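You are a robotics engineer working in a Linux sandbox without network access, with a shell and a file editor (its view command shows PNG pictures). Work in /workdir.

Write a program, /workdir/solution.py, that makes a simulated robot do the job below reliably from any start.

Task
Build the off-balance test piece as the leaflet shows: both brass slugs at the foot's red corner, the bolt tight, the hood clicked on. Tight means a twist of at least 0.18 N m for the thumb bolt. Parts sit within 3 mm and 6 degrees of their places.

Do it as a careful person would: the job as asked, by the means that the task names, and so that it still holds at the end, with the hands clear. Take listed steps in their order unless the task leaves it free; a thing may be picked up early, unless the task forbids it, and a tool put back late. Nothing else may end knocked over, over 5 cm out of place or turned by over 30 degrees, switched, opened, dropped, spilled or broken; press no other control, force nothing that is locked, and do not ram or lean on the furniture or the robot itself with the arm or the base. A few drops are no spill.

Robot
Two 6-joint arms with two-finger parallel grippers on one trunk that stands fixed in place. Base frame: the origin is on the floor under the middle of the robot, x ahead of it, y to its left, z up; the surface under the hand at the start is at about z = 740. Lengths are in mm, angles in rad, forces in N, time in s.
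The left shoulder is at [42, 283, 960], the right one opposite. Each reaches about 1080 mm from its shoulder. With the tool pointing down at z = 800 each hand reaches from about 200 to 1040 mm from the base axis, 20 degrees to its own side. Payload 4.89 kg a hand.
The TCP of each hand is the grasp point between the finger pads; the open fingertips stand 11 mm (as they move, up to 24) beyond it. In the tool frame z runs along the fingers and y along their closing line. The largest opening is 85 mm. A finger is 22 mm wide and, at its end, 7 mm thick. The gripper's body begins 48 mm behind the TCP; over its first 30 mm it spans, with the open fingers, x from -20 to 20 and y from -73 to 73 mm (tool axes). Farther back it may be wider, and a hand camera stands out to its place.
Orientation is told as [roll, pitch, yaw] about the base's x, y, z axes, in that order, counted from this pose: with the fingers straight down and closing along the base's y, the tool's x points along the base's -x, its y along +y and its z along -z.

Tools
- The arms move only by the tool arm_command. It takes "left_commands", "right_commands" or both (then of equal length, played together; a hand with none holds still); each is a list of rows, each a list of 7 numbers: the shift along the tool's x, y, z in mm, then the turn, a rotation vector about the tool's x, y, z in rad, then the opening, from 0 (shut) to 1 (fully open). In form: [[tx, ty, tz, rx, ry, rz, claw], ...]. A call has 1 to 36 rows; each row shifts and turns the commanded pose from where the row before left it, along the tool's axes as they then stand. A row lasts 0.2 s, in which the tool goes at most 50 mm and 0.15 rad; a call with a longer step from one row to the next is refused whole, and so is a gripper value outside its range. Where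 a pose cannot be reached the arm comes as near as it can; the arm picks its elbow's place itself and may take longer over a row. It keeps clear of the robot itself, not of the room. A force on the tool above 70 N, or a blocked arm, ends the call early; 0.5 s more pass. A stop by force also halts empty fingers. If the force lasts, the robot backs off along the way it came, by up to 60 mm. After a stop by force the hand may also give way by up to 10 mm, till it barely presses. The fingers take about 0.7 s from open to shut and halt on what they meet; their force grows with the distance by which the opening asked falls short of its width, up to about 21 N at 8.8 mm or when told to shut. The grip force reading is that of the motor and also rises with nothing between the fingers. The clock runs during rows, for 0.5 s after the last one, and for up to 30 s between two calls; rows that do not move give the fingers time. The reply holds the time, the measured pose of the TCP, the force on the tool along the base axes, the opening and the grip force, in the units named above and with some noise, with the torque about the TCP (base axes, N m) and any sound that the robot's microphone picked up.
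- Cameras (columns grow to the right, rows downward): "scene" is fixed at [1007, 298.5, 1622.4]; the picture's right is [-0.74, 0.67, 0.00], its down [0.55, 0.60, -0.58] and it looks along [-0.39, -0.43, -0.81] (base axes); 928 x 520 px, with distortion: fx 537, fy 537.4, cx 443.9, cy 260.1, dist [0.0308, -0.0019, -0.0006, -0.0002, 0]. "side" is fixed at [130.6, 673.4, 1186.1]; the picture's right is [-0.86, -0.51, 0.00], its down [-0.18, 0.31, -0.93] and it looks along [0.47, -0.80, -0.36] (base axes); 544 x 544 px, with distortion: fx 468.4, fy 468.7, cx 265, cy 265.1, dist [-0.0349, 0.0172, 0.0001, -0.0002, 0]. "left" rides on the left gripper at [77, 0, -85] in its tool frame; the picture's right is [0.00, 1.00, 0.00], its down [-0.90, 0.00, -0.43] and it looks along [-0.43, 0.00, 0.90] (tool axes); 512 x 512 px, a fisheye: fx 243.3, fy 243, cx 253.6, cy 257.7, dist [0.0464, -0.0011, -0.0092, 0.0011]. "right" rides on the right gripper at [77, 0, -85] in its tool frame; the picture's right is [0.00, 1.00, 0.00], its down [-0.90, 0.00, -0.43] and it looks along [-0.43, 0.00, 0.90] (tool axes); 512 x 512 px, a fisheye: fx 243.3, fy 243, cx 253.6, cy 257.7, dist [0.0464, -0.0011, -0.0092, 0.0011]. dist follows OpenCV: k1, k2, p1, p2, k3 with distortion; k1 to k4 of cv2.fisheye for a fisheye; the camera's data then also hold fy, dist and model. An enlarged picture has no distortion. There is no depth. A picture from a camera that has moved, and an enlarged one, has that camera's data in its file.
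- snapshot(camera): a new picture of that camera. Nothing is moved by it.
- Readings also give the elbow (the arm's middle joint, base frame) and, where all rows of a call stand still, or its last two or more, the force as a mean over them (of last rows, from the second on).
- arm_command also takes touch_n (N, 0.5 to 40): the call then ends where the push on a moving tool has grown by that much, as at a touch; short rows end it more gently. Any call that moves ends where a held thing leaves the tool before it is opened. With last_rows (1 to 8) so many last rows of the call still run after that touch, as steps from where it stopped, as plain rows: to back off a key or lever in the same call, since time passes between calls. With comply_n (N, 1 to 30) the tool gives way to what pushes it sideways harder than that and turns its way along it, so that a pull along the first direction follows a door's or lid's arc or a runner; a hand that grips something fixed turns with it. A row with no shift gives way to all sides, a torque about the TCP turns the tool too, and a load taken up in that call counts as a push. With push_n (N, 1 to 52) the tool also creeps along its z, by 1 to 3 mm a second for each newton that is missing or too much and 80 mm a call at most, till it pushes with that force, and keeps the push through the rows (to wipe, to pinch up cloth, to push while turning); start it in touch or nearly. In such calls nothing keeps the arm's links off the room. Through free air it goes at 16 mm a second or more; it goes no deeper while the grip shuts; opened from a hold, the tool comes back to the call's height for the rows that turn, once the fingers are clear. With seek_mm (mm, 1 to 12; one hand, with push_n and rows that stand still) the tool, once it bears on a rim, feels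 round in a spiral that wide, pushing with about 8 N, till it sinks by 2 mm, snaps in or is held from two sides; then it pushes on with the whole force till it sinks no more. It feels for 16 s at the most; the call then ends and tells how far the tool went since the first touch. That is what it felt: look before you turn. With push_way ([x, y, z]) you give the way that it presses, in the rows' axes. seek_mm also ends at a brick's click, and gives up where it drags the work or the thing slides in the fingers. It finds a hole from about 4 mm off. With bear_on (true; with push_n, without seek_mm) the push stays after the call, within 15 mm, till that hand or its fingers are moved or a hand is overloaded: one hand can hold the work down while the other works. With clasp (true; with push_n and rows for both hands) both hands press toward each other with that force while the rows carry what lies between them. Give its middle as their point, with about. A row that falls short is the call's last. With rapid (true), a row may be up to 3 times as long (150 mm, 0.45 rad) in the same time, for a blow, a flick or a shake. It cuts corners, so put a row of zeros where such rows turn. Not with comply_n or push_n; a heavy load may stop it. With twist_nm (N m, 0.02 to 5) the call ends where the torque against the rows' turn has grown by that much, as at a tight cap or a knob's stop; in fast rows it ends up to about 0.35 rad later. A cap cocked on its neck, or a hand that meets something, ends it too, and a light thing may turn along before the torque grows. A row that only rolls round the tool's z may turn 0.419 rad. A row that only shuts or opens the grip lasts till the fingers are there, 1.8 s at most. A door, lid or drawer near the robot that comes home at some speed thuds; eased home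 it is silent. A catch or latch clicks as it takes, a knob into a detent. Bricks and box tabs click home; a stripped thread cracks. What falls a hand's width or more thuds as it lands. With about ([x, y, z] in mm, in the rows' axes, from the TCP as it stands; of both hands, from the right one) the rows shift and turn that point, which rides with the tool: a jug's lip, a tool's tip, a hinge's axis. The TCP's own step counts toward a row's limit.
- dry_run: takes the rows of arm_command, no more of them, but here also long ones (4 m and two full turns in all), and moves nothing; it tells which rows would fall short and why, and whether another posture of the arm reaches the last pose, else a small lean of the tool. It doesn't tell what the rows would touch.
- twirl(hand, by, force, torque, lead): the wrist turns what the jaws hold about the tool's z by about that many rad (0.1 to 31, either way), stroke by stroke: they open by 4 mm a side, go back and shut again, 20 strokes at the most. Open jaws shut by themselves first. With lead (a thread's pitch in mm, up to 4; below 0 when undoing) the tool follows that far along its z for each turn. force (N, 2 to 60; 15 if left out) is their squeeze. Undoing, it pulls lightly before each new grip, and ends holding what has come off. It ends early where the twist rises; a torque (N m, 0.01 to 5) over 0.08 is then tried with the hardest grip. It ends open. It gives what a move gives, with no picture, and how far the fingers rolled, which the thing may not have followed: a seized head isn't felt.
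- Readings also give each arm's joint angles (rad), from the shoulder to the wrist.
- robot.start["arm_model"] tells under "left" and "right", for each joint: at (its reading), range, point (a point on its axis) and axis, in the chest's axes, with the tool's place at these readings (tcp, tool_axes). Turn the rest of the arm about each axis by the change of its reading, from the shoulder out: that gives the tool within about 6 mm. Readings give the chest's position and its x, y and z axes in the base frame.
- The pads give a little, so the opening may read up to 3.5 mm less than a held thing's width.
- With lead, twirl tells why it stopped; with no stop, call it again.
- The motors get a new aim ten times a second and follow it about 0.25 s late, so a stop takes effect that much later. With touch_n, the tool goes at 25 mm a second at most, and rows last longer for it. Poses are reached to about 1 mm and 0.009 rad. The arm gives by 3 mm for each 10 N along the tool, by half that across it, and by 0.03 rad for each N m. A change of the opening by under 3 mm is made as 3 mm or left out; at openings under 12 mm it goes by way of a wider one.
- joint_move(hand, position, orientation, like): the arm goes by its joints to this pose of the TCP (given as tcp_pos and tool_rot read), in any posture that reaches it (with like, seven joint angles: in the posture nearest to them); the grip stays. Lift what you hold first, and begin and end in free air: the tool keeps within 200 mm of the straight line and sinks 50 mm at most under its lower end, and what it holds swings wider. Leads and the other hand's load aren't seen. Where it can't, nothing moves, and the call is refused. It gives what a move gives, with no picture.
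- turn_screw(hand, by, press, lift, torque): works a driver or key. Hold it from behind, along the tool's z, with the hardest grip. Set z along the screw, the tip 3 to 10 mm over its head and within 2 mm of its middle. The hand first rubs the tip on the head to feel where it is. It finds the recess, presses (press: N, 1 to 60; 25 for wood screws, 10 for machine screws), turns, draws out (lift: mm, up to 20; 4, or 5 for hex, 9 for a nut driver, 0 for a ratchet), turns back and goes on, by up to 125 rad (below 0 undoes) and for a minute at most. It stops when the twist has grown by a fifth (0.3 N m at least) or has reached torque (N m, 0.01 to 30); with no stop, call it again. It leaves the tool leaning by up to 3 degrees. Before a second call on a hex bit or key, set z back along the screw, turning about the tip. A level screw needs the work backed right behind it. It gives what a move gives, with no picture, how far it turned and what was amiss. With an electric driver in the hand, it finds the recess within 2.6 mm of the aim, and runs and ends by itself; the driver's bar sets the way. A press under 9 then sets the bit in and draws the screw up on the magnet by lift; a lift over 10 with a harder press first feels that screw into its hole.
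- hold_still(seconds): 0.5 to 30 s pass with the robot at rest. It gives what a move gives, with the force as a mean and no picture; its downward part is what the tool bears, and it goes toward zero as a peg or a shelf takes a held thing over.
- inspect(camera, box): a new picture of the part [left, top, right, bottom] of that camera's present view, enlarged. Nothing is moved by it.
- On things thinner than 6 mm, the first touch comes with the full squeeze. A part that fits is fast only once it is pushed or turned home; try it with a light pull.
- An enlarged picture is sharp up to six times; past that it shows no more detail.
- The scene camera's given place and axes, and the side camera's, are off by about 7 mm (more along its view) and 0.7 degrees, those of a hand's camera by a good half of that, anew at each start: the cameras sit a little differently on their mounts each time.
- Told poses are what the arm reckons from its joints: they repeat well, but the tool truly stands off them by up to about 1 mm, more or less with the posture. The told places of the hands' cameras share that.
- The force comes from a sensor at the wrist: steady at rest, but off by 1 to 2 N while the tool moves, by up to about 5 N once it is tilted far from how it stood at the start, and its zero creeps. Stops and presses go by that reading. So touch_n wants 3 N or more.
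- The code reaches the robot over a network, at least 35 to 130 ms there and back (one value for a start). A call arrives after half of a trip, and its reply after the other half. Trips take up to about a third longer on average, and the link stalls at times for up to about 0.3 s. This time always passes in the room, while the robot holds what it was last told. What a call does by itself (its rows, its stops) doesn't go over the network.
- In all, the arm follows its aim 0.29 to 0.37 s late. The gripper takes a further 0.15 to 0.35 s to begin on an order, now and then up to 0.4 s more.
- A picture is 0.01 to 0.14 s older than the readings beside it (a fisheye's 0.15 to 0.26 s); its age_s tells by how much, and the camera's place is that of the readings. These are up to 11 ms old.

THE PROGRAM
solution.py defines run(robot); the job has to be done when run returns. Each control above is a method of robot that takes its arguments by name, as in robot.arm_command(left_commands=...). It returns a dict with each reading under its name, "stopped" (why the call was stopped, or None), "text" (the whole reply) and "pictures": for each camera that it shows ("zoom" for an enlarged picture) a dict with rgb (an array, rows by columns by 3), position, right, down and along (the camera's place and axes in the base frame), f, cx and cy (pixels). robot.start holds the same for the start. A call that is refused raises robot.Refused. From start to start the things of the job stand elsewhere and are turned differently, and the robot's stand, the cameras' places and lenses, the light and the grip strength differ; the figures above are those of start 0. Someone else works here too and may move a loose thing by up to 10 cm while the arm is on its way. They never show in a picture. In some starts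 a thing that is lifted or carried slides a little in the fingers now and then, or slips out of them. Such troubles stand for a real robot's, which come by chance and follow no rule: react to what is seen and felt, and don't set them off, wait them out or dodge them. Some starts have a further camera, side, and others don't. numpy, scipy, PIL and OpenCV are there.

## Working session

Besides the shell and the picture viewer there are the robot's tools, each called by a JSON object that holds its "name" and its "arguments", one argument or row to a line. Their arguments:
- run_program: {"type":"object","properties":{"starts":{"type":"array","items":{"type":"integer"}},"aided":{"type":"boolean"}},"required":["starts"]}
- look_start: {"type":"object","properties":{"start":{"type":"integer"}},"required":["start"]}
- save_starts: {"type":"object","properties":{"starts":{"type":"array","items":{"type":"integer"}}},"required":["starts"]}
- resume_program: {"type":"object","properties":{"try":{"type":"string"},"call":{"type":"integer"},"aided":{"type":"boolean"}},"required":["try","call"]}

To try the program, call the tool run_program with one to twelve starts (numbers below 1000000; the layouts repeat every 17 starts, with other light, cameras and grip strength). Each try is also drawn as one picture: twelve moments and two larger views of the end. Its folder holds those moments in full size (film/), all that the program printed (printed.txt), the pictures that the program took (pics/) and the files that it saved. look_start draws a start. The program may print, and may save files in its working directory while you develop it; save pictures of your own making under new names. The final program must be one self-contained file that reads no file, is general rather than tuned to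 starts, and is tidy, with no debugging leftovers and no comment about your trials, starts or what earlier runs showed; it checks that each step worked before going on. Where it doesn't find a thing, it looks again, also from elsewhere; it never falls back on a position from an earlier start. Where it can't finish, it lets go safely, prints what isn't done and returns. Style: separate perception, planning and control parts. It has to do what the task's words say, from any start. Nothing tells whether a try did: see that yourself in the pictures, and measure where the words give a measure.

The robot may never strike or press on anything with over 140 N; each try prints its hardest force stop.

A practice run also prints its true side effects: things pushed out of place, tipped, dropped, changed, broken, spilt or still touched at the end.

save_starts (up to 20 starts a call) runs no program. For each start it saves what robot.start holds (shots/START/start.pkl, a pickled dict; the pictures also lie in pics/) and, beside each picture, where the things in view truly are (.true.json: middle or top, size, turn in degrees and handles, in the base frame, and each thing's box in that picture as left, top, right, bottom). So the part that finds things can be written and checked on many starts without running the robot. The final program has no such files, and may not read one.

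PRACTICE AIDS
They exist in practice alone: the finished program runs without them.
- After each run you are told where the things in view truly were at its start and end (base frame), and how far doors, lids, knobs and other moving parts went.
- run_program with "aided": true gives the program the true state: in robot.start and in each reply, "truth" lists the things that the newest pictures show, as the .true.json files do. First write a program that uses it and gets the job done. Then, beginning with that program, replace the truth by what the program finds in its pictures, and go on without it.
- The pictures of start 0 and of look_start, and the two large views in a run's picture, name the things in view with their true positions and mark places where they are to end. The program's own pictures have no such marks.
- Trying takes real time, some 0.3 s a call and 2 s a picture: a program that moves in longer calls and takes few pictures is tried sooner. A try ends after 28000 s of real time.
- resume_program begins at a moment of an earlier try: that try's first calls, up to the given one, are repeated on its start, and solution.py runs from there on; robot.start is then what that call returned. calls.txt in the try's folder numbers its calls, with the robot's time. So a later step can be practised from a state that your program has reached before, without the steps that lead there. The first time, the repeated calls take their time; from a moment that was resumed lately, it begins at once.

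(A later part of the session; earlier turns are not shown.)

```bash
cd /workdir; cat > tools_truth.py <<'E'
import json,glob,pickle,sys
def truth(s):
    T={}
    for f in sorted(glob.glob(f'shots/{s}/pics/*.true.json')):
        for t in json.load(open(f))['things']:
            T[(t['name'],tuple(t['centre']))]=t
    return list(T.values())
if __name__=='__main__':
  for s in range(17):
    st=pickle.load(open(f'shots/{s}/start.pkl','rb'))
    print('==',s,st['left_tcp_pos'],st['right_tcp_pos'],st['chest position'],list(st['pictures']), st['pictures']['scene']['position'])
    for t in sorted(truth(s),key=lambda t:t['name']):
        print('  ',t['name'],t['centre'],t['size'],t['yaw'],t['tilt'],t['foot_top_z'],{k:v for k,v in t.items() if k not in('name','centre','size','yaw','tilt','foot_top_z','box')} or '')
E
python3 tools_truth.py
```

```text
== 0 [602.2, 212.0, 1069.4] [562.4, -247.7, 1083.2] [0.0, 0.1, 959.9] ['scene', 'right', 'left', 'side'] [1007.   298.5 1622.4]
   aluminium slug [512.0, 223.0, 756.0] [14.0, 14.0, 32.0] -124.0 0 [740.0, 772.0] 
   aluminium slug [731.0, 128.0, 756.0] [14.0, 14.0, 32.0] -49.0 0 [740.0, 772.0] 
   brass slug [552.0, 38.0, 756.0] [14.0, 14.0, 32.0] -107.0 0 [740.0, 772.0] 
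   brass slug [713.0, 267.0, 756.0] [14.0, 14.0, 32.0] 38.0 0 [740.0, 772.0] 
   end plate [478.0, -205.0, 751.0] [65.0, 56.0, 21.0] 163.0 0 [740.0, 761.0] 
   green plastic slug [535.0, 163.0, 756.0] [14.0, 14.0, 32.0] -22.0 0 [740.0, 772.0] 
   green plastic slug [672.0, 122.0, 756.0] [14.0, 14.0, 32.0] -159.0 0 [740.0, 772.0] 
   marker hood [592.0, -71.0, 753.0] [65.0, 56.0, 27.0] 166.0 0 [740.0, 767.0] 
   six-sided sleeve [824.0, -278.0, 781.0] [65.0, 56.0, 83.0] 35.0 0 [740.0, 823.0] 
   slug carrier [674.0, -174.0, 759.0] [58.0, 50.0, 37.0] 22.0 0 [740.0, 777.0] 
   slug keeper [807.0, 119.0, 750.0] [58.0, 50.0, 19.0] -108.0 0 [740.0, 759.0] 
   small red dish [668.0, 444.0, 750.0] [95.0, 95.0, 20.0] -70.0 0 [740.0, 760.0] 
   tennis ball [668.0, 444.0, 777.0] [66.0, 66.0, 66.0] 110.0 0 [744.0, 810.0] 
   test piece foot [645.0, 50.0, 762.0] [65.0, 56.0, 32.0] -90.0 0 [746.0, 778.0] 
   thumb bolt [793.0, -42.0, 748.0] [26.0, 26.0, 98.0] -54.0 83 [730.0, 766.0] 
== 1 [582.4, 358.0, 1052.3] [569.1, -244.6, 1079.6] [0.1, -0.1, 960.0] ['scene', 'right', 'left', 'side'] [ -258.8 -1091.3  1815. ]
   aluminium slug [512.0, 100.0, 756.0] [14.0, 14.0, 32.0] -45.0 0 [740.0, 772.0] 
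   aluminium slug [630.0, 100.0, 761.0] [14.0, 14.0, 32.0] -90.0 0 [745.0, 777.0] 
   brass slug [580.0, 50.0, 761.0] [14.0, 14.0, 32.0] -90.0 0 [745.0, 777.0] 
   brass slug [549.0, 206.0, 756.0] [14.0, 14.0, 32.0] -73.0 0 [740.0, 772.0] 
   end plate [753.0, -19.0, 751.0] [65.0, 56.0, 21.0] -168.0 0 [740.0, 761.0] 
   green plastic slug [580.0, 100.0, 761.0] [14.0, 14.0, 32.0] -90.0 0 [745.0, 777.0] 
   green plastic slug [683.0, 24.0, 756.0] [14.0, 14.0, 32.0] 174.0 0 [740.0, 772.0] 
   marker hood [456.0, -364.0, 753.0] [65.0, 56.0, 27.0] 153.0 0 [740.0, 767.0] 
   six-sided sleeve [600.0, -304.0, 781.0] [65.0, 56.0, 83.0] -42.0 0 [740.0, 823.0] 
   slug carrier [788.0, 120.0, 759.0] [58.0, 50.0, 37.0] 52.0 0 [740.0, 777.0] 
   slug keeper [769.0, 249.0, 750.0] [58.0, 50.0, 19.0] 87.0 0 [740.0, 759.0] 
   small red dish [658.0, 303.0, 750.0] [95.0, 95.0, 20.0] -116.0 0 [740.0, 760.0] 
   tennis ball [658.0, 303.0, 777.0] [66.0, 66.0, 66.0] 64.0 0 [744.0, 810.0] 
   test piece foot [595.0, -100.0, 762.0] [65.0, 56.0, 32.0] -90.0 0 [746.0, 778.0] 
   thumb bolt [723.0, -352.0, 748.0] [26.0, 26.0, 98.0] -62.0 83 [730.0, 766.0] 
== 2 [644.6, 50.7, 1004.0] [534.0, -462.3, 1063.0] [0.0, -0.2, 960.1] ['scene', 'right', 'left', 'side'] [ 142.  -822.3 1375.8]
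   aluminium slug [379.0, 43.0, 756.0] [14.0, 14.0, 32.0] -127.0 0 [740.0, 772.0] 
   aluminium slug [665.0, -33.0, 756.0] [14.0, 14.0, 32.0] 75.0 0 [740.0, 772.0] 
   brass slug [563.0, -56.0, 756.0] [14.0, 14.0, 32.0] 21.0 0 [740.0, 772.0] 
   brass slug [690.0, 2.0, 756.0] [14.0, 14.0, 32.0] 111.0 0 [740.0, 772.0] 
   end plate [656.0, -466.0, 751.0] [65.0, 56.0, 21.0] -47.0 0 [740.0, 761.0] 
   green plastic slug [452.0, -41.0, 756.0] [14.0, 14.0, 32.0] -23.0 0 [740.0, 772.0] 
   green plastic slug [645.0, 6.0, 756.0] [14.0, 14.0, 32.0] -174.0 0 [740.0, 772.0] 
   marker hood [421.0, -420.0, 753.0] [65.0, 56.0, 27.0] 124.0 0 [740.0, 767.0] 
   six-sided sleeve [699.0, -158.0, 781.0] [65.0, 56.0, 83.0] 26.0 0 [740.0, 823.0] 
   slug carrier [424.0, -169.0, 759.0] [58.0, 50.0, 37.0] 140.0 0 [740.0, 777.0] 
   slug keeper [378.0, 126.0, 750.0] [58.0, 50.0, 19.0] -103.0 0 [740.0, 759.0] 
   small red dish [653.0, 179.0, 750.0] [95.0, 95.0, 20.0] -118.0 0 [740.0, 760.0] 
   tennis ball [653.0, 179.0, 777.0] [66.0, 66.0, 66.0] 62.0 0 [744.0, 810.0] 
   test piece foot [545.0, -150.0, 762.0] [65.0, 56.0, 32.0] -90.0 0 [746.0, 778.0] 
   test piece leaflet [922.0, -193.0, 873.0] [420.0, 193.0, 265.0] -88.0 0 [740.0, 1005.0] 
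   thumb bolt [606.0, -360.0, 748.0] [26.0, 26.0, 98.0] -24.0 83 [730.0, 766.0] 
== 3 [672.1, 410.1, 1013.7] [542.2, -142.0, 1084.0] [-0.1, -0.0, 960.1] ['scene', 'right', 'left', 'side'] [ 185.9 -583.  1355.6]
   aluminium slug [530.0, 200.0, 761.0] [14.0, 14.0, 32.0] -90.0 0 [745.0, 777.0] 
   aluminium slug [652.0, 153.0, 756.0] [14.0, 14.0, 32.0] 68.0 0 [740.0, 772.0] 
   brass slug [468.0, 57.0, 756.0] [14.0, 14.0, 32.0] -60.0 0 [740.0, 772.0] 
   brass slug [580.0, 200.0, 761.0] [14.0, 14.0, 32.0] -90.0 0 [745.0, 777.0] 
   end plate [748.0, 34.0, 751.0] [65.0, 56.0, 21.0] 177.0 0 [740.0, 761.0] 
   green plastic slug [497.0, 129.0, 756.0] [14.0, 14.0, 32.0] -148.0 0 [740.0, 772.0] 
   green plastic slug [578.0, 24.0, 747.0] [14.0, 14.0, 32.0] 0.0 90 [737.0, 757.0] 
   marker hood [493.0, -270.0, 753.0] [65.0, 56.0, 27.0] -122.0 0 [740.0, 767.0] 
   six-sided sleeve [762.0, -73.0, 781.0] [65.0, 56.0, 83.0] -96.0 0 [740.0, 823.0] 
   slug carrier [651.0, 8.0, 759.0] [58.0, 50.0, 37.0] 49.0 0 [740.0, 777.0] 
   slug keeper [743.0, 159.0, 750.0] [58.0, 50.0, 19.0] -63.0 0 [740.0, 759.0] 
   small red dish [657.0, 335.0, 750.0] [95.0, 95.0, 20.0] -118.0 0 [740.0, 760.0] 
   tennis ball [657.0, 335.0, 777.0] [66.0, 66.0, 66.0] 62.0 0 [744.0, 810.0] 
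   test piece foot [545.0, -50.0, 762.0] [65.0, 56.0, 32.0] -90.0 0 [746.0, 778.0] 
   thumb bolt [592.0, -151.0, 748.0] [26.0, 26.0, 98.0] 10.0 83 [730.0, 766.0] 
== 4 [665.4, 312.1, 1091.1] [649.9, -221.3, 1042.9] [-0.0, 0.1, 960.1] ['scene', 'right', 'left', 'side'] [1115.7  562.7 1483.6]
   aluminium slug [546.0, 251.0, 756.0] [14.0, 14.0, 32.0] 17.0 0 [740.0, 772.0] 
   aluminium slug [730.0, 250.0, 761.0] [14.0, 14.0, 32.0] -90.0 0 [745.0, 777.0] 
   brass slug [480.0, 113.0, 756.0] [14.0, 14.0, 32.0] 122.0 0 [740.0, 772.0] 
   brass slug [582.0, 316.0, 756.0] [14.0, 14.0, 32.0] 86.0 0 [740.0, 772.0] 
   end plate [644.0, -355.0, 751.0] [65.0, 56.0, 21.0] -58.0 0 [740.0, 761.0] 
   green plastic slug [570.0, 183.0, 756.0] [14.0, 14.0, 32.0] -159.0 0 [740.0, 772.0] 
   green plastic slug [771.0, 90.0, 756.0] [14.0, 14.0, 32.0] -143.0 0 [740.0, 772.0] 
   marker hood [663.0, -161.0, 753.0] [65.0, 56.0, 27.0] 121.0 0 [740.0, 767.0] 
   six-sided sleeve [713.0, -42.0, 781.0] [65.0, 56.0, 83.0] -38.0 0 [740.0, 823.0] 
   slug carrier [842.0, 128.0, 759.0] [58.0, 50.0, 37.0] 18.0 0 [740.0, 777.0] 
   slug keeper [837.0, 250.0, 750.0] [58.0, 50.0, 19.0] 91.0 0 [740.0, 759.0] 
   small red dish [596.0, 429.0, 750.0] [95.0, 95.0, 20.0] -124.0 0 [740.0, 760.0] 
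   tennis ball [596.0, 429.0, 777.0] [66.0, 66.0, 66.0] 56.0 0 [744.0, 810.0] 
   test piece foot [695.0, 50.0, 762.0] [65.0, 56.0, 32.0] -90.0 0 [746.0, 778.0] 
   thumb bolt [883.0, -51.0, 748.0] [26.0, 26.0, 98.0] -69.0 83 [730.0, 766.0] 
== 5 [507.5, 237.9, 1076.9] [516.4, -217.9, 1056.6] [-0.1, 0.0, 960.0] ['scene', 'right', 'left', 'side'] [ 510.9 -635.9 1527.9]
   aluminium slug [660.0, 307.0, 756.0] [14.0, 14.0, 32.0] -92.0 0 [740.0, 772.0] 
   aluminium slug [730.0, 200.0, 761.0] [14.0, 14.0, 32.0] -90.0 0 [745.0, 777.0] 
   brass slug [608.0, 67.0, 756.0] [14.0, 14.0, 32.0] -55.0 0 [740.0, 772.0] 
   brass slug [796.0, 140.0, 756.0] [14.0, 14.0, 32.0] 48.0 0 [740.0, 772.0] 
   end plate [902.0, -252.0, 751.0] [65.0, 56.0, 21.0] -174.0 0 [740.0, 761.0] 
   green plastic slug [581.0, 160.0, 756.0] [14.0, 14.0, 32.0] -16.0 0 [740.0, 772.0] 
   green plastic slug [770.0, 65.0, 756.0] [14.0, 14.0, 32.0] 134.0 0 [740.0, 772.0] 
   marker hood [531.0, -70.0, 753.0] [65.0, 56.0, 27.0] -53.0 0 [740.0, 767.0] 
   six-sided sleeve [725.0, -343.0, 781.0] [65.0, 56.0, 83.0] 67.0 0 [740.0, 823.0] 
   slug carrier [773.0, -38.0, 759.0] [58.0, 50.0, 37.0] 91.0 0 [740.0, 777.0] 
   slug keeper [805.0, 276.0, 750.0] [58.0, 50.0, 19.0] 64.0 0 [740.0, 759.0] 
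   small red dish [736.0, 406.0, 750.0] [95.0, 95.0, 20.0] -88.0 0 [740.0, 760.0] 
   tennis ball [736.0, 406.0, 777.0] [66.0, 66.0, 66.0] 92.0 0 [744.0, 810.0] 
   test piece foot [695.0, 0.0, 762.0] [65.0, 56.0, 32.0] -90.0 0 [746.0, 778.0] 
   thumb bolt [743.0, -160.0, 748.0] [26.0, 26.0, 98.0] 116.0 83 [730.0, 766.0] 
== 6 [593.3, 303.3, 999.2] [607.5, -174.2, 1088.2] [0.0, -0.2, 960.0] ['scene', 'right', 'left', 'side'] [ 333.1 -584.5 1419. ]
   aluminium slug [557.0, 149.0, 756.0] [14.0, 14.0, 32.0] -84.0 0 [740.0, 772.0] 
   aluminium slug [730.0, 200.0, 761.0] [14.0, 14.0, 32.0] -90.0 0 [745.0, 777.0] 
   brass slug [590.0, 114.0, 756.0] [14.0, 14.0, 32.0] 76.0 0 [740.0, 772.0] 
   brass slug [730.0, 250.0, 761.0] [14.0, 14.0, 32.0] -90.0 0 [745.0, 777.0] 
   end plate [853.0, 89.0, 751.0] [65.0, 56.0, 21.0] 8.0 0 [740.0, 761.0] 
   green plastic slug [589.0, 155.0, 756.0] [14.0, 14.0, 32.0] 10.0 0 [740.0, 772.0] 
   green plastic slug [730.0, 150.0, 761.0] [14.0, 14.0, 32.0] -90.0 0 [745.0, 777.0] 
   marker hood [723.0, -269.0, 753.0] [65.0, 56.0, 27.0] -75.0 0 [740.0, 767.0] 
   six-sided sleeve [616.0, -121.0, 781.0] [65.0, 56.0, 83.0] 149.0 0 [740.0, 823.0] 
   slug carrier [576.0, -23.0, 759.0] [58.0, 50.0, 37.0] 11.0 0 [740.0, 777.0] 
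   slug keeper [815.0, 277.0, 750.0] [58.0, 50.0, 19.0] 179.0 0 [740.0, 759.0] 
   small red dish [587.0, 383.0, 750.0] [95.0, 95.0, 20.0] -55.0 0 [740.0, 760.0] 
   tennis ball [587.0, 383.0, 777.0] [66.0, 66.0, 66.0] 125.0 0 [744.0, 810.0] 
   test piece foot [695.0, 0.0, 762.0] [65.0, 56.0, 32.0] -90.0 0 [746.0, 778.0] 
   thumb bolt [839.0, -4.0, 748.0] [26.0, 26.0, 98.0] 140.0 83 [730.0, 766.0] 
== 7 [607.4, 233.2, 1021.6] [616.7, -321.9, 1029.6] [0.1, -0.2, 960.0] ['scene', 'right', 'left', 'side'] [ 119.4  340.1 1898.4]
   aluminium slug [475.0, 110.0, 756.0] [14.0, 14.0, 32.0] 135.0 0 [740.0, 772.0] 
   aluminium slug [839.0, -13.0, 756.0] [14.0, 14.0, 32.0] -130.0 0 [740.0, 772.0] 
   brass slug [558.0, 44.0, 756.0] [14.0, 14.0, 32.0] -180.0 0 [740.0, 772.0] 
   brass slug [773.0, 77.0, 756.0] [14.0, 14.0, 32.0] -48.0 0 [740.0, 772.0] 
   end plate [542.0, -111.0, 751.0] [65.0, 56.0, 21.0] -108.0 0 [740.0, 761.0] 
   green plastic slug [630.0, 100.0, 761.0] [14.0, 14.0, 32.0] -90.0 0 [745.0, 777.0] 
   green plastic slug [717.0, 50.0, 756.0] [14.0, 14.0, 32.0] 38.0 0 [740.0, 772.0] 
   marker hood [419.0, -262.0, 753.0] [65.0, 56.0, 27.0] -173.0 0 [740.0, 767.0] 
   six-sided sleeve [582.0, -445.0, 781.0] [65.0, 56.0, 83.0] -137.0 0 [740.0, 823.0] 
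   slug carrier [750.0, -110.0, 759.0] [58.0, 50.0, 37.0] -37.0 0 [740.0, 777.0] 
   slug keeper [753.0, -13.0, 750.0] [58.0, 50.0, 19.0] -103.0 0 [740.0, 759.0] 
   small red dish [762.0, 245.0, 750.0] [95.0, 95.0, 20.0] -87.0 0 [740.0, 760.0] 
   tennis ball [762.0, 245.0, 777.0] [66.0, 66.0, 66.0] 93.0 0 [744.0, 810.0] 
   test piece foot [645.0, -100.0, 762.0] [65.0, 56.0, 32.0] -90.0 0 [746.0, 778.0] 
   thumb bolt [665.0, -236.0, 748.0] [26.0, 26.0, 98.0] 150.0 83 [730.0, 766.0] 
== 8 [621.3, 312.0, 997.4] [534.4, -169.0, 1005.8] [-0.0, 0.0, 960.0] ['scene', 'right', 'left', 'side'] [ 937.8  362.3 1618.6]
   aluminium slug [376.0, 117.0, 756.0] [14.0, 14.0, 32.0] 65.0 0 [740.0, 772.0] 
   aluminium slug [630.0, 200.0, 761.0] [14.0, 14.0, 32.0] -90.0 0 [745.0, 777.0] 
   brass slug [461.0, -36.0, 756.0] [14.0, 14.0, 32.0] 84.0 0 [740.0, 772.0] 
   brass slug [630.0, 250.0, 761.0] [14.0, 14.0, 32.0] -90.0 0 [745.0, 777.0] 
   end plate [798.0, -4.0, 751.0] [65.0, 56.0, 21.0] -20.0 0 [740.0, 761.0] 
   green plastic slug [580.0, 200.0, 761.0] [14.0, 14.0, 32.0] -90.0 0 [745.0, 777.0] 
   green plastic slug [731.0, 34.0, 756.0] [14.0, 14.0, 32.0] -29.0 0 [740.0, 772.0] 
   marker hood [377.0, -162.0, 753.0] [65.0, 56.0, 27.0] -42.0 0 [740.0, 767.0] 
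   six-sided sleeve [729.0, -378.0, 781.0] [65.0, 56.0, 83.0] -64.0 0 [740.0, 823.0] 
   slug carrier [740.0, 283.0, 759.0] [58.0, 50.0, 37.0] 37.0 0 [740.0, 777.0] 
   slug keeper [747.0, 171.0, 750.0] [58.0, 50.0, 19.0] 163.0 0 [740.0, 759.0] 
   small red dish [459.0, 349.0, 750.0] [95.0, 95.0, 20.0] -110.0 0 [740.0, 760.0] 
   tennis ball [459.0, 349.0, 777.0] [66.0, 66.0, 66.0] 70.0 0 [744.0, 810.0] 
   test piece foot [595.0, 0.0, 762.0] [65.0, 56.0, 32.0] -90.0 0 [746.0, 778.0] 
   thumb bolt [817.0, -243.0, 748.0] [26.0, 26.0, 98.0] -49.0 83 [726.0, 770.0] 
== 9 [650.0, 305.6, 1068.8] [522.3, -202.9, 1033.0] [-0.2, -0.0, 959.9] ['scene', 'right', 'left', 'side'] [ 272.4  307.1 1612.8]
   aluminium slug [510.0, 74.0, 756.0] [14.0, 14.0, 32.0] -156.0 0 [740.0, 772.0] 
   aluminium slug [680.0, 100.0, 761.0] [14.0, 14.0, 32.0] -90.0 0 [745.0, 777.0] 
   brass slug [562.0, -53.0, 756.0] [14.0, 14.0, 32.0] 23.0 0 [740.0, 772.0] 
   brass slug [680.0, 150.0, 761.0] [14.0, 14.0, 32.0] -90.0 0 [745.0, 777.0] 
   end plate [774.0, -92.0, 751.0] [65.0, 56.0, 21.0] 139.0 0 [740.0, 761.0] 
   green plastic slug [565.0, 50.0, 756.0] [14.0, 14.0, 32.0] -63.0 0 [740.0, 772.0] 
   green plastic slug [602.0, -19.0, 756.0] [14.0, 14.0, 32.0] -139.0 0 [740.0, 772.0] 
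   marker hood [523.0, -424.0, 753.0] [65.0, 56.0, 27.0] -179.0 0 [740.0, 767.0] 
   six-sided sleeve [890.0, -231.0, 781.0] [65.0, 56.0, 83.0] -135.0 0 [740.0, 823.0] 
   slug carrier [808.0, 6.0, 759.0] [58.0, 50.0, 37.0] 2.0 0 [740.0, 777.0] 
   slug keeper [856.0, 159.0, 750.0] [58.0, 50.0, 19.0] 177.0 0 [740.0, 759.0] 
   small red dish [525.0, 271.0, 750.0] [95.0, 95.0, 20.0] -81.0 0 [740.0, 760.0] 
   tennis ball [525.0, 271.0, 777.0] [66.0, 66.0, 66.0] 99.0 0 [744.0, 810.0] 
   test piece foot [645.0, -100.0, 762.0] [65.0, 56.0, 32.0] -90.0 0 [746.0, 778.0] 
   thumb bolt [697.0, -282.0, 748.0] [26.0, 26.0, 98.0] 110.0 83 [730.0, 766.0] 
== 10 [645.4, 118.5, 1001.5] [615.0, -499.9, 1083.3] [0.1, 0.2, 960.0] ['scene', 'right', 'left', 'side'] [ 991.1 -711.2 1547.9]
   aluminium slug [602.0, 119.0, 756.0] [14.0, 14.0, 32.0] 129.0 0 [740.0, 772.0] 
   aluminium slug [730.0, 50.0, 761.0] [14.0, 14.0, 32.0] -90.0 0 [745.0, 777.0] 
   brass slug [689.0, -82.0, 756.0] [14.0, 14.0, 32.0] -56.0 0 [740.0, 772.0] 
   brass slug [754.0, 127.0, 756.0] [14.0, 14.0, 32.0] -101.0 0 [740.0, 772.0] 
   end plate [680.0, -330.0, 751.0] [65.0, 56.0, 21.0] -115.0 0 [740.0, 761.0] 
   green plastic slug [626.0, 28.0, 756.0] [14.0, 14.0, 32.0] 60.0 0 [740.0, 772.0] 
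   green plastic slug [816.0, -105.0, 756.0] [14.0, 14.0, 32.0] 94.0 0 [740.0, 772.0] 
   marker hood [636.0, -437.0, 753.0] [65.0, 56.0, 27.0] 13.0 0 [740.0, 767.0] 
   six-sided sleeve [683.0, -551.0, 781.0] [65.0, 56.0, 83.0] -7.0 0 [740.0, 823.0] 
   slug carrier [777.0, -246.0, 759.0] [58.0, 50.0, 37.0] -133.0 0 [740.0, 777.0] 
   slug keeper [822.0, 73.0, 750.0] [58.0, 50.0, 19.0] -131.0 0 [740.0, 759.0] 
   small red dish [640.0, 218.0, 750.0] [95.0, 95.0, 20.0] -89.0 0 [740.0, 760.0] 
   tennis ball [640.0, 218.0, 777.0] [66.0, 66.0, 66.0] 91.0 0 [744.0, 810.0] 
   test piece foot [695.0, -150.0, 762.0] [65.0, 56.0, 32.0] -90.0 0 [746.0, 778.0] 
   thumb bolt [763.0, -385.0, 748.0] [26.0, 26.0, 98.0] -94.0 83 [730.0, 766.0] 
== 11 [670.9, 365.8, 1072.7] [531.9, -177.8, 1085.2] [-0.1, -0.1, 960.0] ['scene', 'right', 'left', 'side'] [ 965.9 -625.5 1897.9]
   aluminium slug [600.0, 236.0, 756.0] [14.0, 14.0, 32.0] -47.0 0 [740.0, 772.0] 
   aluminium slug [726.0, 47.0, 756.0] [14.0, 14.0, 32.0] -28.0 0 [740.0, 772.0] 
   brass slug [436.0, 33.0, 756.0] [14.0, 14.0, 32.0] -159.0 0 [740.0, 772.0] 
   brass slug [788.0, 196.0, 756.0] [14.0, 14.0, 32.0] 116.0 0 [740.0, 772.0] 
   end plate [657.0, -112.0, 751.0] [65.0, 56.0, 21.0] -142.0 0 [740.0, 761.0] 
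   green plastic slug [630.0, 200.0, 761.0] [14.0, 14.0, 32.0] -90.0 0 [745.0, 777.0] 
   green plastic slug [813.0, 75.0, 756.0] [14.0, 14.0, 32.0] 156.0 0 [740.0, 772.0] 
   marker hood [720.0, -314.0, 753.0] [65.0, 56.0, 27.0] 177.0 0 [740.0, 767.0] 
   six-sided sleeve [684.0, -216.0, 781.0] [65.0, 56.0, 83.0] -132.0 0 [740.0, 823.0] 
   slug carrier [803.0, 302.0, 759.0] [58.0, 50.0, 37.0] -53.0 0 [740.0, 777.0] 
   slug keeper [875.0, 66.0, 750.0] [58.0, 50.0, 19.0] 68.0 0 [740.0, 759.0] 
   small red dish [589.0, 372.0, 750.0] [95.0, 95.0, 20.0] -103.0 0 [740.0, 760.0] 
   tennis ball [589.0, 372.0, 777.0] [66.0, 66.0, 66.0] 77.0 0 [744.0, 810.0] 
   test piece foot [645.0, 0.0, 762.0] [65.0, 56.0, 32.0] -90.0 0 [746.0, 778.0] 
   thumb bolt [799.0, -26.0, 748.0] [26.0, 26.0, 98.0] 22.0 83 [730.0, 766.0] 
== 12 [553.5, 87.5, 1009.0] [637.4, -432.7, 1030.8] [-0.0, -0.0, 960.2] ['scene', 'right', 'left', 'side'] [ 318.   890.4 1500.2]
   aluminium slug [503.0, 207.0, 756.0] [14.0, 14.0, 32.0] -11.0 0 [740.0, 772.0] 
   aluminium slug [716.0, 8.0, 756.0] [14.0, 14.0, 32.0] -161.0 0 [740.0, 772.0] 
   brass slug [647.0, -52.0, 756.0] [14.0, 14.0, 32.0] -93.0 0 [740.0, 772.0] 
   brass slug [712.0, 179.0, 756.0] [14.0, 14.0, 32.0] -9.0 0 [740.0, 772.0] 
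   end plate [577.0, -410.0, 751.0] [65.0, 56.0, 21.0] 23.0 0 [740.0, 761.0] 
   green plastic slug [451.0, 197.0, 756.0] [14.0, 14.0, 32.0] 79.0 0 [740.0, 772.0] 
   green plastic slug [562.0, 25.0, 747.0] [14.0, 14.0, 32.0] -89.0 90 [740.0, 754.0] 
   marker hood [402.0, -191.0, 753.0] [65.0, 56.0, 27.0] -92.0 0 [740.0, 767.0] 
   six-sided sleeve [517.0, -159.0, 781.0] [65.0, 56.0, 83.0] -45.0 0 [740.0, 823.0] 
   slug carrier [748.0, -155.0, 759.0] [58.0, 50.0, 37.0] -139.0 0 [740.0, 777.0] 
   slug keeper [779.0, 119.0, 750.0] [58.0, 50.0, 19.0] -55.0 0 [740.0, 759.0] 
   small red dish [421.0, 326.0, 750.0] [95.0, 95.0, 20.0] -86.0 0 [740.0, 760.0] 
   tennis ball [421.0, 326.0, 777.0] [66.0, 66.0, 66.0] 94.0 0 [744.0, 810.0] 
   test piece foot [545.0, -50.0, 762.0] [65.0, 56.0, 32.0] -90.0 0 [746.0, 778.0] 
   thumb bolt [702.0, -247.0, 751.0] [26.0, 26.0, 98.0] -11.0 80 [730.0, 772.0] 
== 13 [584.2, 179.0, 1010.1] [580.8, -283.1, 1085.4] [0.2, -0.1, 959.9] ['scene', 'right', 'left', 'side'] [  -23.2 -1204.   1978.1]
   aluminium slug [499.0, 114.0, 756.0] [14.0, 14.0, 32.0] 177.0 0 [740.0, 772.0] 
   aluminium slug [630.0, 150.0, 761.0] [14.0, 14.0, 32.0] -90.0 0 [745.0, 777.0] 
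   brass slug [439.0, 1.0, 756.0] [14.0, 14.0, 32.0] -108.0 0 [740.0, 772.0] 
   brass slug [746.0, 81.0, 756.0] [14.0, 14.0, 32.0] 168.0 0 [740.0, 772.0] 
   end plate [560.0, -218.0, 751.0] [65.0, 56.0, 21.0] 65.0 0 [740.0, 761.0] 
   green plastic slug [580.0, 150.0, 761.0] [14.0, 14.0, 32.0] -90.0 0 [745.0, 777.0] 
   green plastic slug [495.0, 25.0, 756.0] [14.0, 14.0, 32.0] -172.0 0 [740.0, 772.0] 
   marker hood [509.0, -352.0, 753.0] [65.0, 56.0, 27.0] 178.0 0 [740.0, 767.0] 
   six-sided sleeve [754.0, -100.0, 781.0] [65.0, 56.0, 83.0] -140.0 0 [740.0, 823.0] 
   slug carrier [468.0, -80.0, 759.0] [58.0, 50.0, 37.0] 70.0 0 [740.0, 777.0] 
   slug keeper [691.0, -3.0, 750.0] [58.0, 50.0, 19.0] 81.0 0 [740.0, 759.0] 
   small red dish [672.0, 310.0, 750.0] [95.0, 95.0, 20.0] -108.0 0 [740.0, 760.0] 
   tennis ball [672.0, 310.0, 777.0] [66.0, 66.0, 66.0] 72.0 0 [744.0, 810.0] 
   test piece foot [595.0, -50.0, 762.0] [65.0, 56.0, 32.0] -90.0 0 [746.0, 778.0] 
   thumb bolt [651.0, -302.0, 748.0] [26.0, 26.0, 98.0] -122.0 83 [730.0, 766.0] 
== 14 [649.7, 241.4, 1041.2] [514.8, -221.3, 1073.1] [-0.2, 0.2, 959.9] ['scene', 'right', 'left', 'side'] [ 614.  -685.8 1556.2]
   aluminium slug [490.0, 140.0, 756.0] [14.0, 14.0, 32.0] 41.0 0 [740.0, 772.0] 
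   aluminium slug [730.0, 50.0, 761.0] [14.0, 14.0, 32.0] -90.0 0 [745.0, 777.0] 
   brass slug [651.0, -11.0, 756.0] [14.0, 14.0, 32.0] 154.0 0 [740.0, 772.0] 
   brass slug [848.0, 112.0, 756.0] [14.0, 14.0, 32.0] -134.0 0 [740.0, 772.0] 
   end plate [808.0, -156.0, 751.0] [65.0, 56.0, 21.0] 134.0 0 [740.0, 761.0] 
   green plastic slug [546.0, 2.0, 756.0] [14.0, 14.0, 32.0] -160.0 0 [740.0, 772.0] 
   green plastic slug [730.0, 0.0, 761.0] [14.0, 14.0, 32.0] -90.0 0 [745.0, 777.0] 
   marker hood [612.0, -379.0, 753.0] [65.0, 56.0, 27.0] 37.0 0 [740.0, 767.0] 
   six-sided sleeve [769.0, -413.0, 781.0] [65.0, 56.0, 83.0] -133.0 0 [740.0, 823.0] 
   slug carrier [842.0, -48.0, 759.0] [58.0, 50.0, 37.0] 46.0 0 [740.0, 777.0] 
   slug keeper [941.0, -33.0, 750.0] [58.0, 50.0, 19.0] 86.0 0 [740.0, 759.0] 
   small red dish [805.0, 205.0, 750.0] [95.0, 95.0, 20.0] -98.0 0 [740.0, 760.0] 
   tennis ball [805.0, 205.0, 777.0] [66.0, 66.0, 66.0] 82.0 0 [744.0, 810.0] 
   test piece foot [695.0, -150.0, 762.0] [65.0, 56.0, 32.0] -90.0 0 [746.0, 778.0] 
   thumb bolt [918.0, -339.0, 748.0] [26.0, 26.0, 98.0] 35.0 83 [730.0, 766.0] 
== 15 [624.5, 339.7, 1048.6] [537.9, -159.2, 996.8] [0.0, -0.0, 960.1] ['scene', 'right', 'left', 'side'] [ 268.2 -814.2 1380.8]
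   aluminium slug [445.0, 155.0, 756.0] [14.0, 14.0, 32.0] 170.0 0 [740.0, 772.0] 
   aluminium slug [630.0, 200.0, 761.0] [14.0, 14.0, 32.0] -90.0 0 [745.0, 777.0] 
   brass slug [407.0, 101.0, 756.0] [14.0, 14.0, 32.0] -137.0 0 [740.0, 772.0] 
   brass slug [630.0, 250.0, 761.0] [14.0, 14.0, 32.0] -90.0 0 [745.0, 777.0] 
   end plate [494.0, -55.0, 751.0] [65.0, 56.0, 21.0] 65.0 0 [740.0, 761.0] 
   green plastic slug [430.0, 198.0, 756.0] [14.0, 14.0, 32.0] -127.0 0 [740.0, 772.0] 
   green plastic slug [630.0, 150.0, 761.0] [14.0, 14.0, 32.0] -90.0 0 [745.0, 777.0] 
   marker hood [453.0, -204.0, 753.0] [65.0, 56.0, 27.0] -56.0 0 [740.0, 767.0] 
   six-sided sleeve [732.0, -423.0, 781.0] [65.0, 56.0, 83.0] -5.0 0 [740.0, 823.0] 
   slug carrier [647.0, -109.0, 759.0] [58.0, 50.0, 37.0] 98.0 0 [740.0, 777.0] 
   slug keeper [755.0, 110.0, 750.0] [58.0, 50.0, 19.0] -155.0 0 [740.0, 759.0] 
   small red dish [596.0, 384.0, 750.0] [95.0, 95.0, 20.0] -127.0 0 [740.0, 760.0] 
   tennis ball [596.0, 384.0, 777.0] [66.0, 66.0, 66.0] 53.0 0 [744.0, 810.0] 
   test piece foot [595.0, 0.0, 762.0] [65.0, 56.0, 32.0] -90.0 0 [746.0, 778.0] 
   thumb bolt [559.0, -205.0, 748.0] [26.0, 26.0, 98.0] -142.0 83 [730.0, 766.0] 
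== 16 [624.1, 189.4, 1098.3] [611.6, -300.3, 1031.6] [0.0, 0.1, 960.2] ['scene', 'right', 'left', 'side'] [ 447.7 -769.3 1426.4]
   aluminium slug [674.0, 182.0, 756.0] [14.0, 14.0, 32.0] 84.0 0 [740.0, 772.0] 
   aluminium slug [889.0, 46.0, 756.0] [14.0, 14.0, 32.0] 173.0 0 [740.0, 772.0] 
   brass slug [575.0, -74.0, 756.0] [14.0, 14.0, 32.0] -168.0 0 [740.0, 772.0] 
   brass slug [870.0, 141.0, 756.0] [14.0, 14.0, 32.0] 99.0 0 [740.0, 772.0] 
   end plate [725.0, -269.0, 751.0] [65.0, 56.0, 21.0] -22.0 0 [740.0, 761.0] 
   green plastic slug [612.0, 157.0, 756.0] [14.0, 14.0, 32.0] 110.0 0 [740.0, 772.0] 
   green plastic slug [829.0, 18.0, 756.0] [14.0, 14.0, 32.0] -7.0 0 [740.0, 772.0] 
   marker hood [650.0, -353.0, 753.0] [65.0, 56.0, 27.0] -4.0 0 [740.0, 767.0] 
   six-sided sleeve [799.0, -384.0, 781.0] [65.0, 56.0, 83.0] -119.0 0 [740.0, 823.0] 
   slug carrier [871.0, -46.0, 759.0] [58.0, 50.0, 37.0] 21.0 0 [740.0, 777.0] 
   slug keeper [589.0, 17.0, 750.0] [58.0, 50.0, 19.0] 115.0 0 [740.0, 759.0] 
   small red dish [565.0, 245.0, 750.0] [95.0, 95.0, 20.0] -90.0 0 [740.0, 760.0] 
   tennis ball [565.0, 245.0, 777.0] [66.0, 66.0, 66.0] 90.0 0 [744.0, 810.0] 
   test piece foot [695.0, -100.0, 762.0] [65.0, 56.0, 32.0] -90.0 0 [746.0, 778.0] 
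   thumb bolt [844.0, -145.0, 748.0] [26.0, 26.0, 98.0] 96.0 83 [730.0, 766.0] 
```

```bash
cd /workdir; python3 -c "
import cv2,numpy as np
ims=[cv2.imread(f'shots/{s}/pics/000_scene.png') for s in range(17)]
print([i.shape for i in ims])
for k in range(0,17,6):
    L=[cv2.resize(i,(928,520)) for i in ims[k:k+6]]
    while len(L)<6: L.append(np.zeros_like(L[0]))
    cv2.imwrite(f'pics/sc{k}.png',np.vstack([np.hstack(L[j:j+2]) for j in (0,2,4)]))
"
```

```text
[(520, 928, 3), (520, 928, 3), (520, 928, 3), (520, 928, 3), (520, 928, 3), (520, 928, 3), (520, 928, 3), (520, 928, 3), (520, 928, 3), (520, 928, 3), (520, 928, 3), (520, 928, 3), (520, 928, 3), (520, 928, 3), (520, 928, 3), (520, 928, 3), (520, 928, 3)]
```

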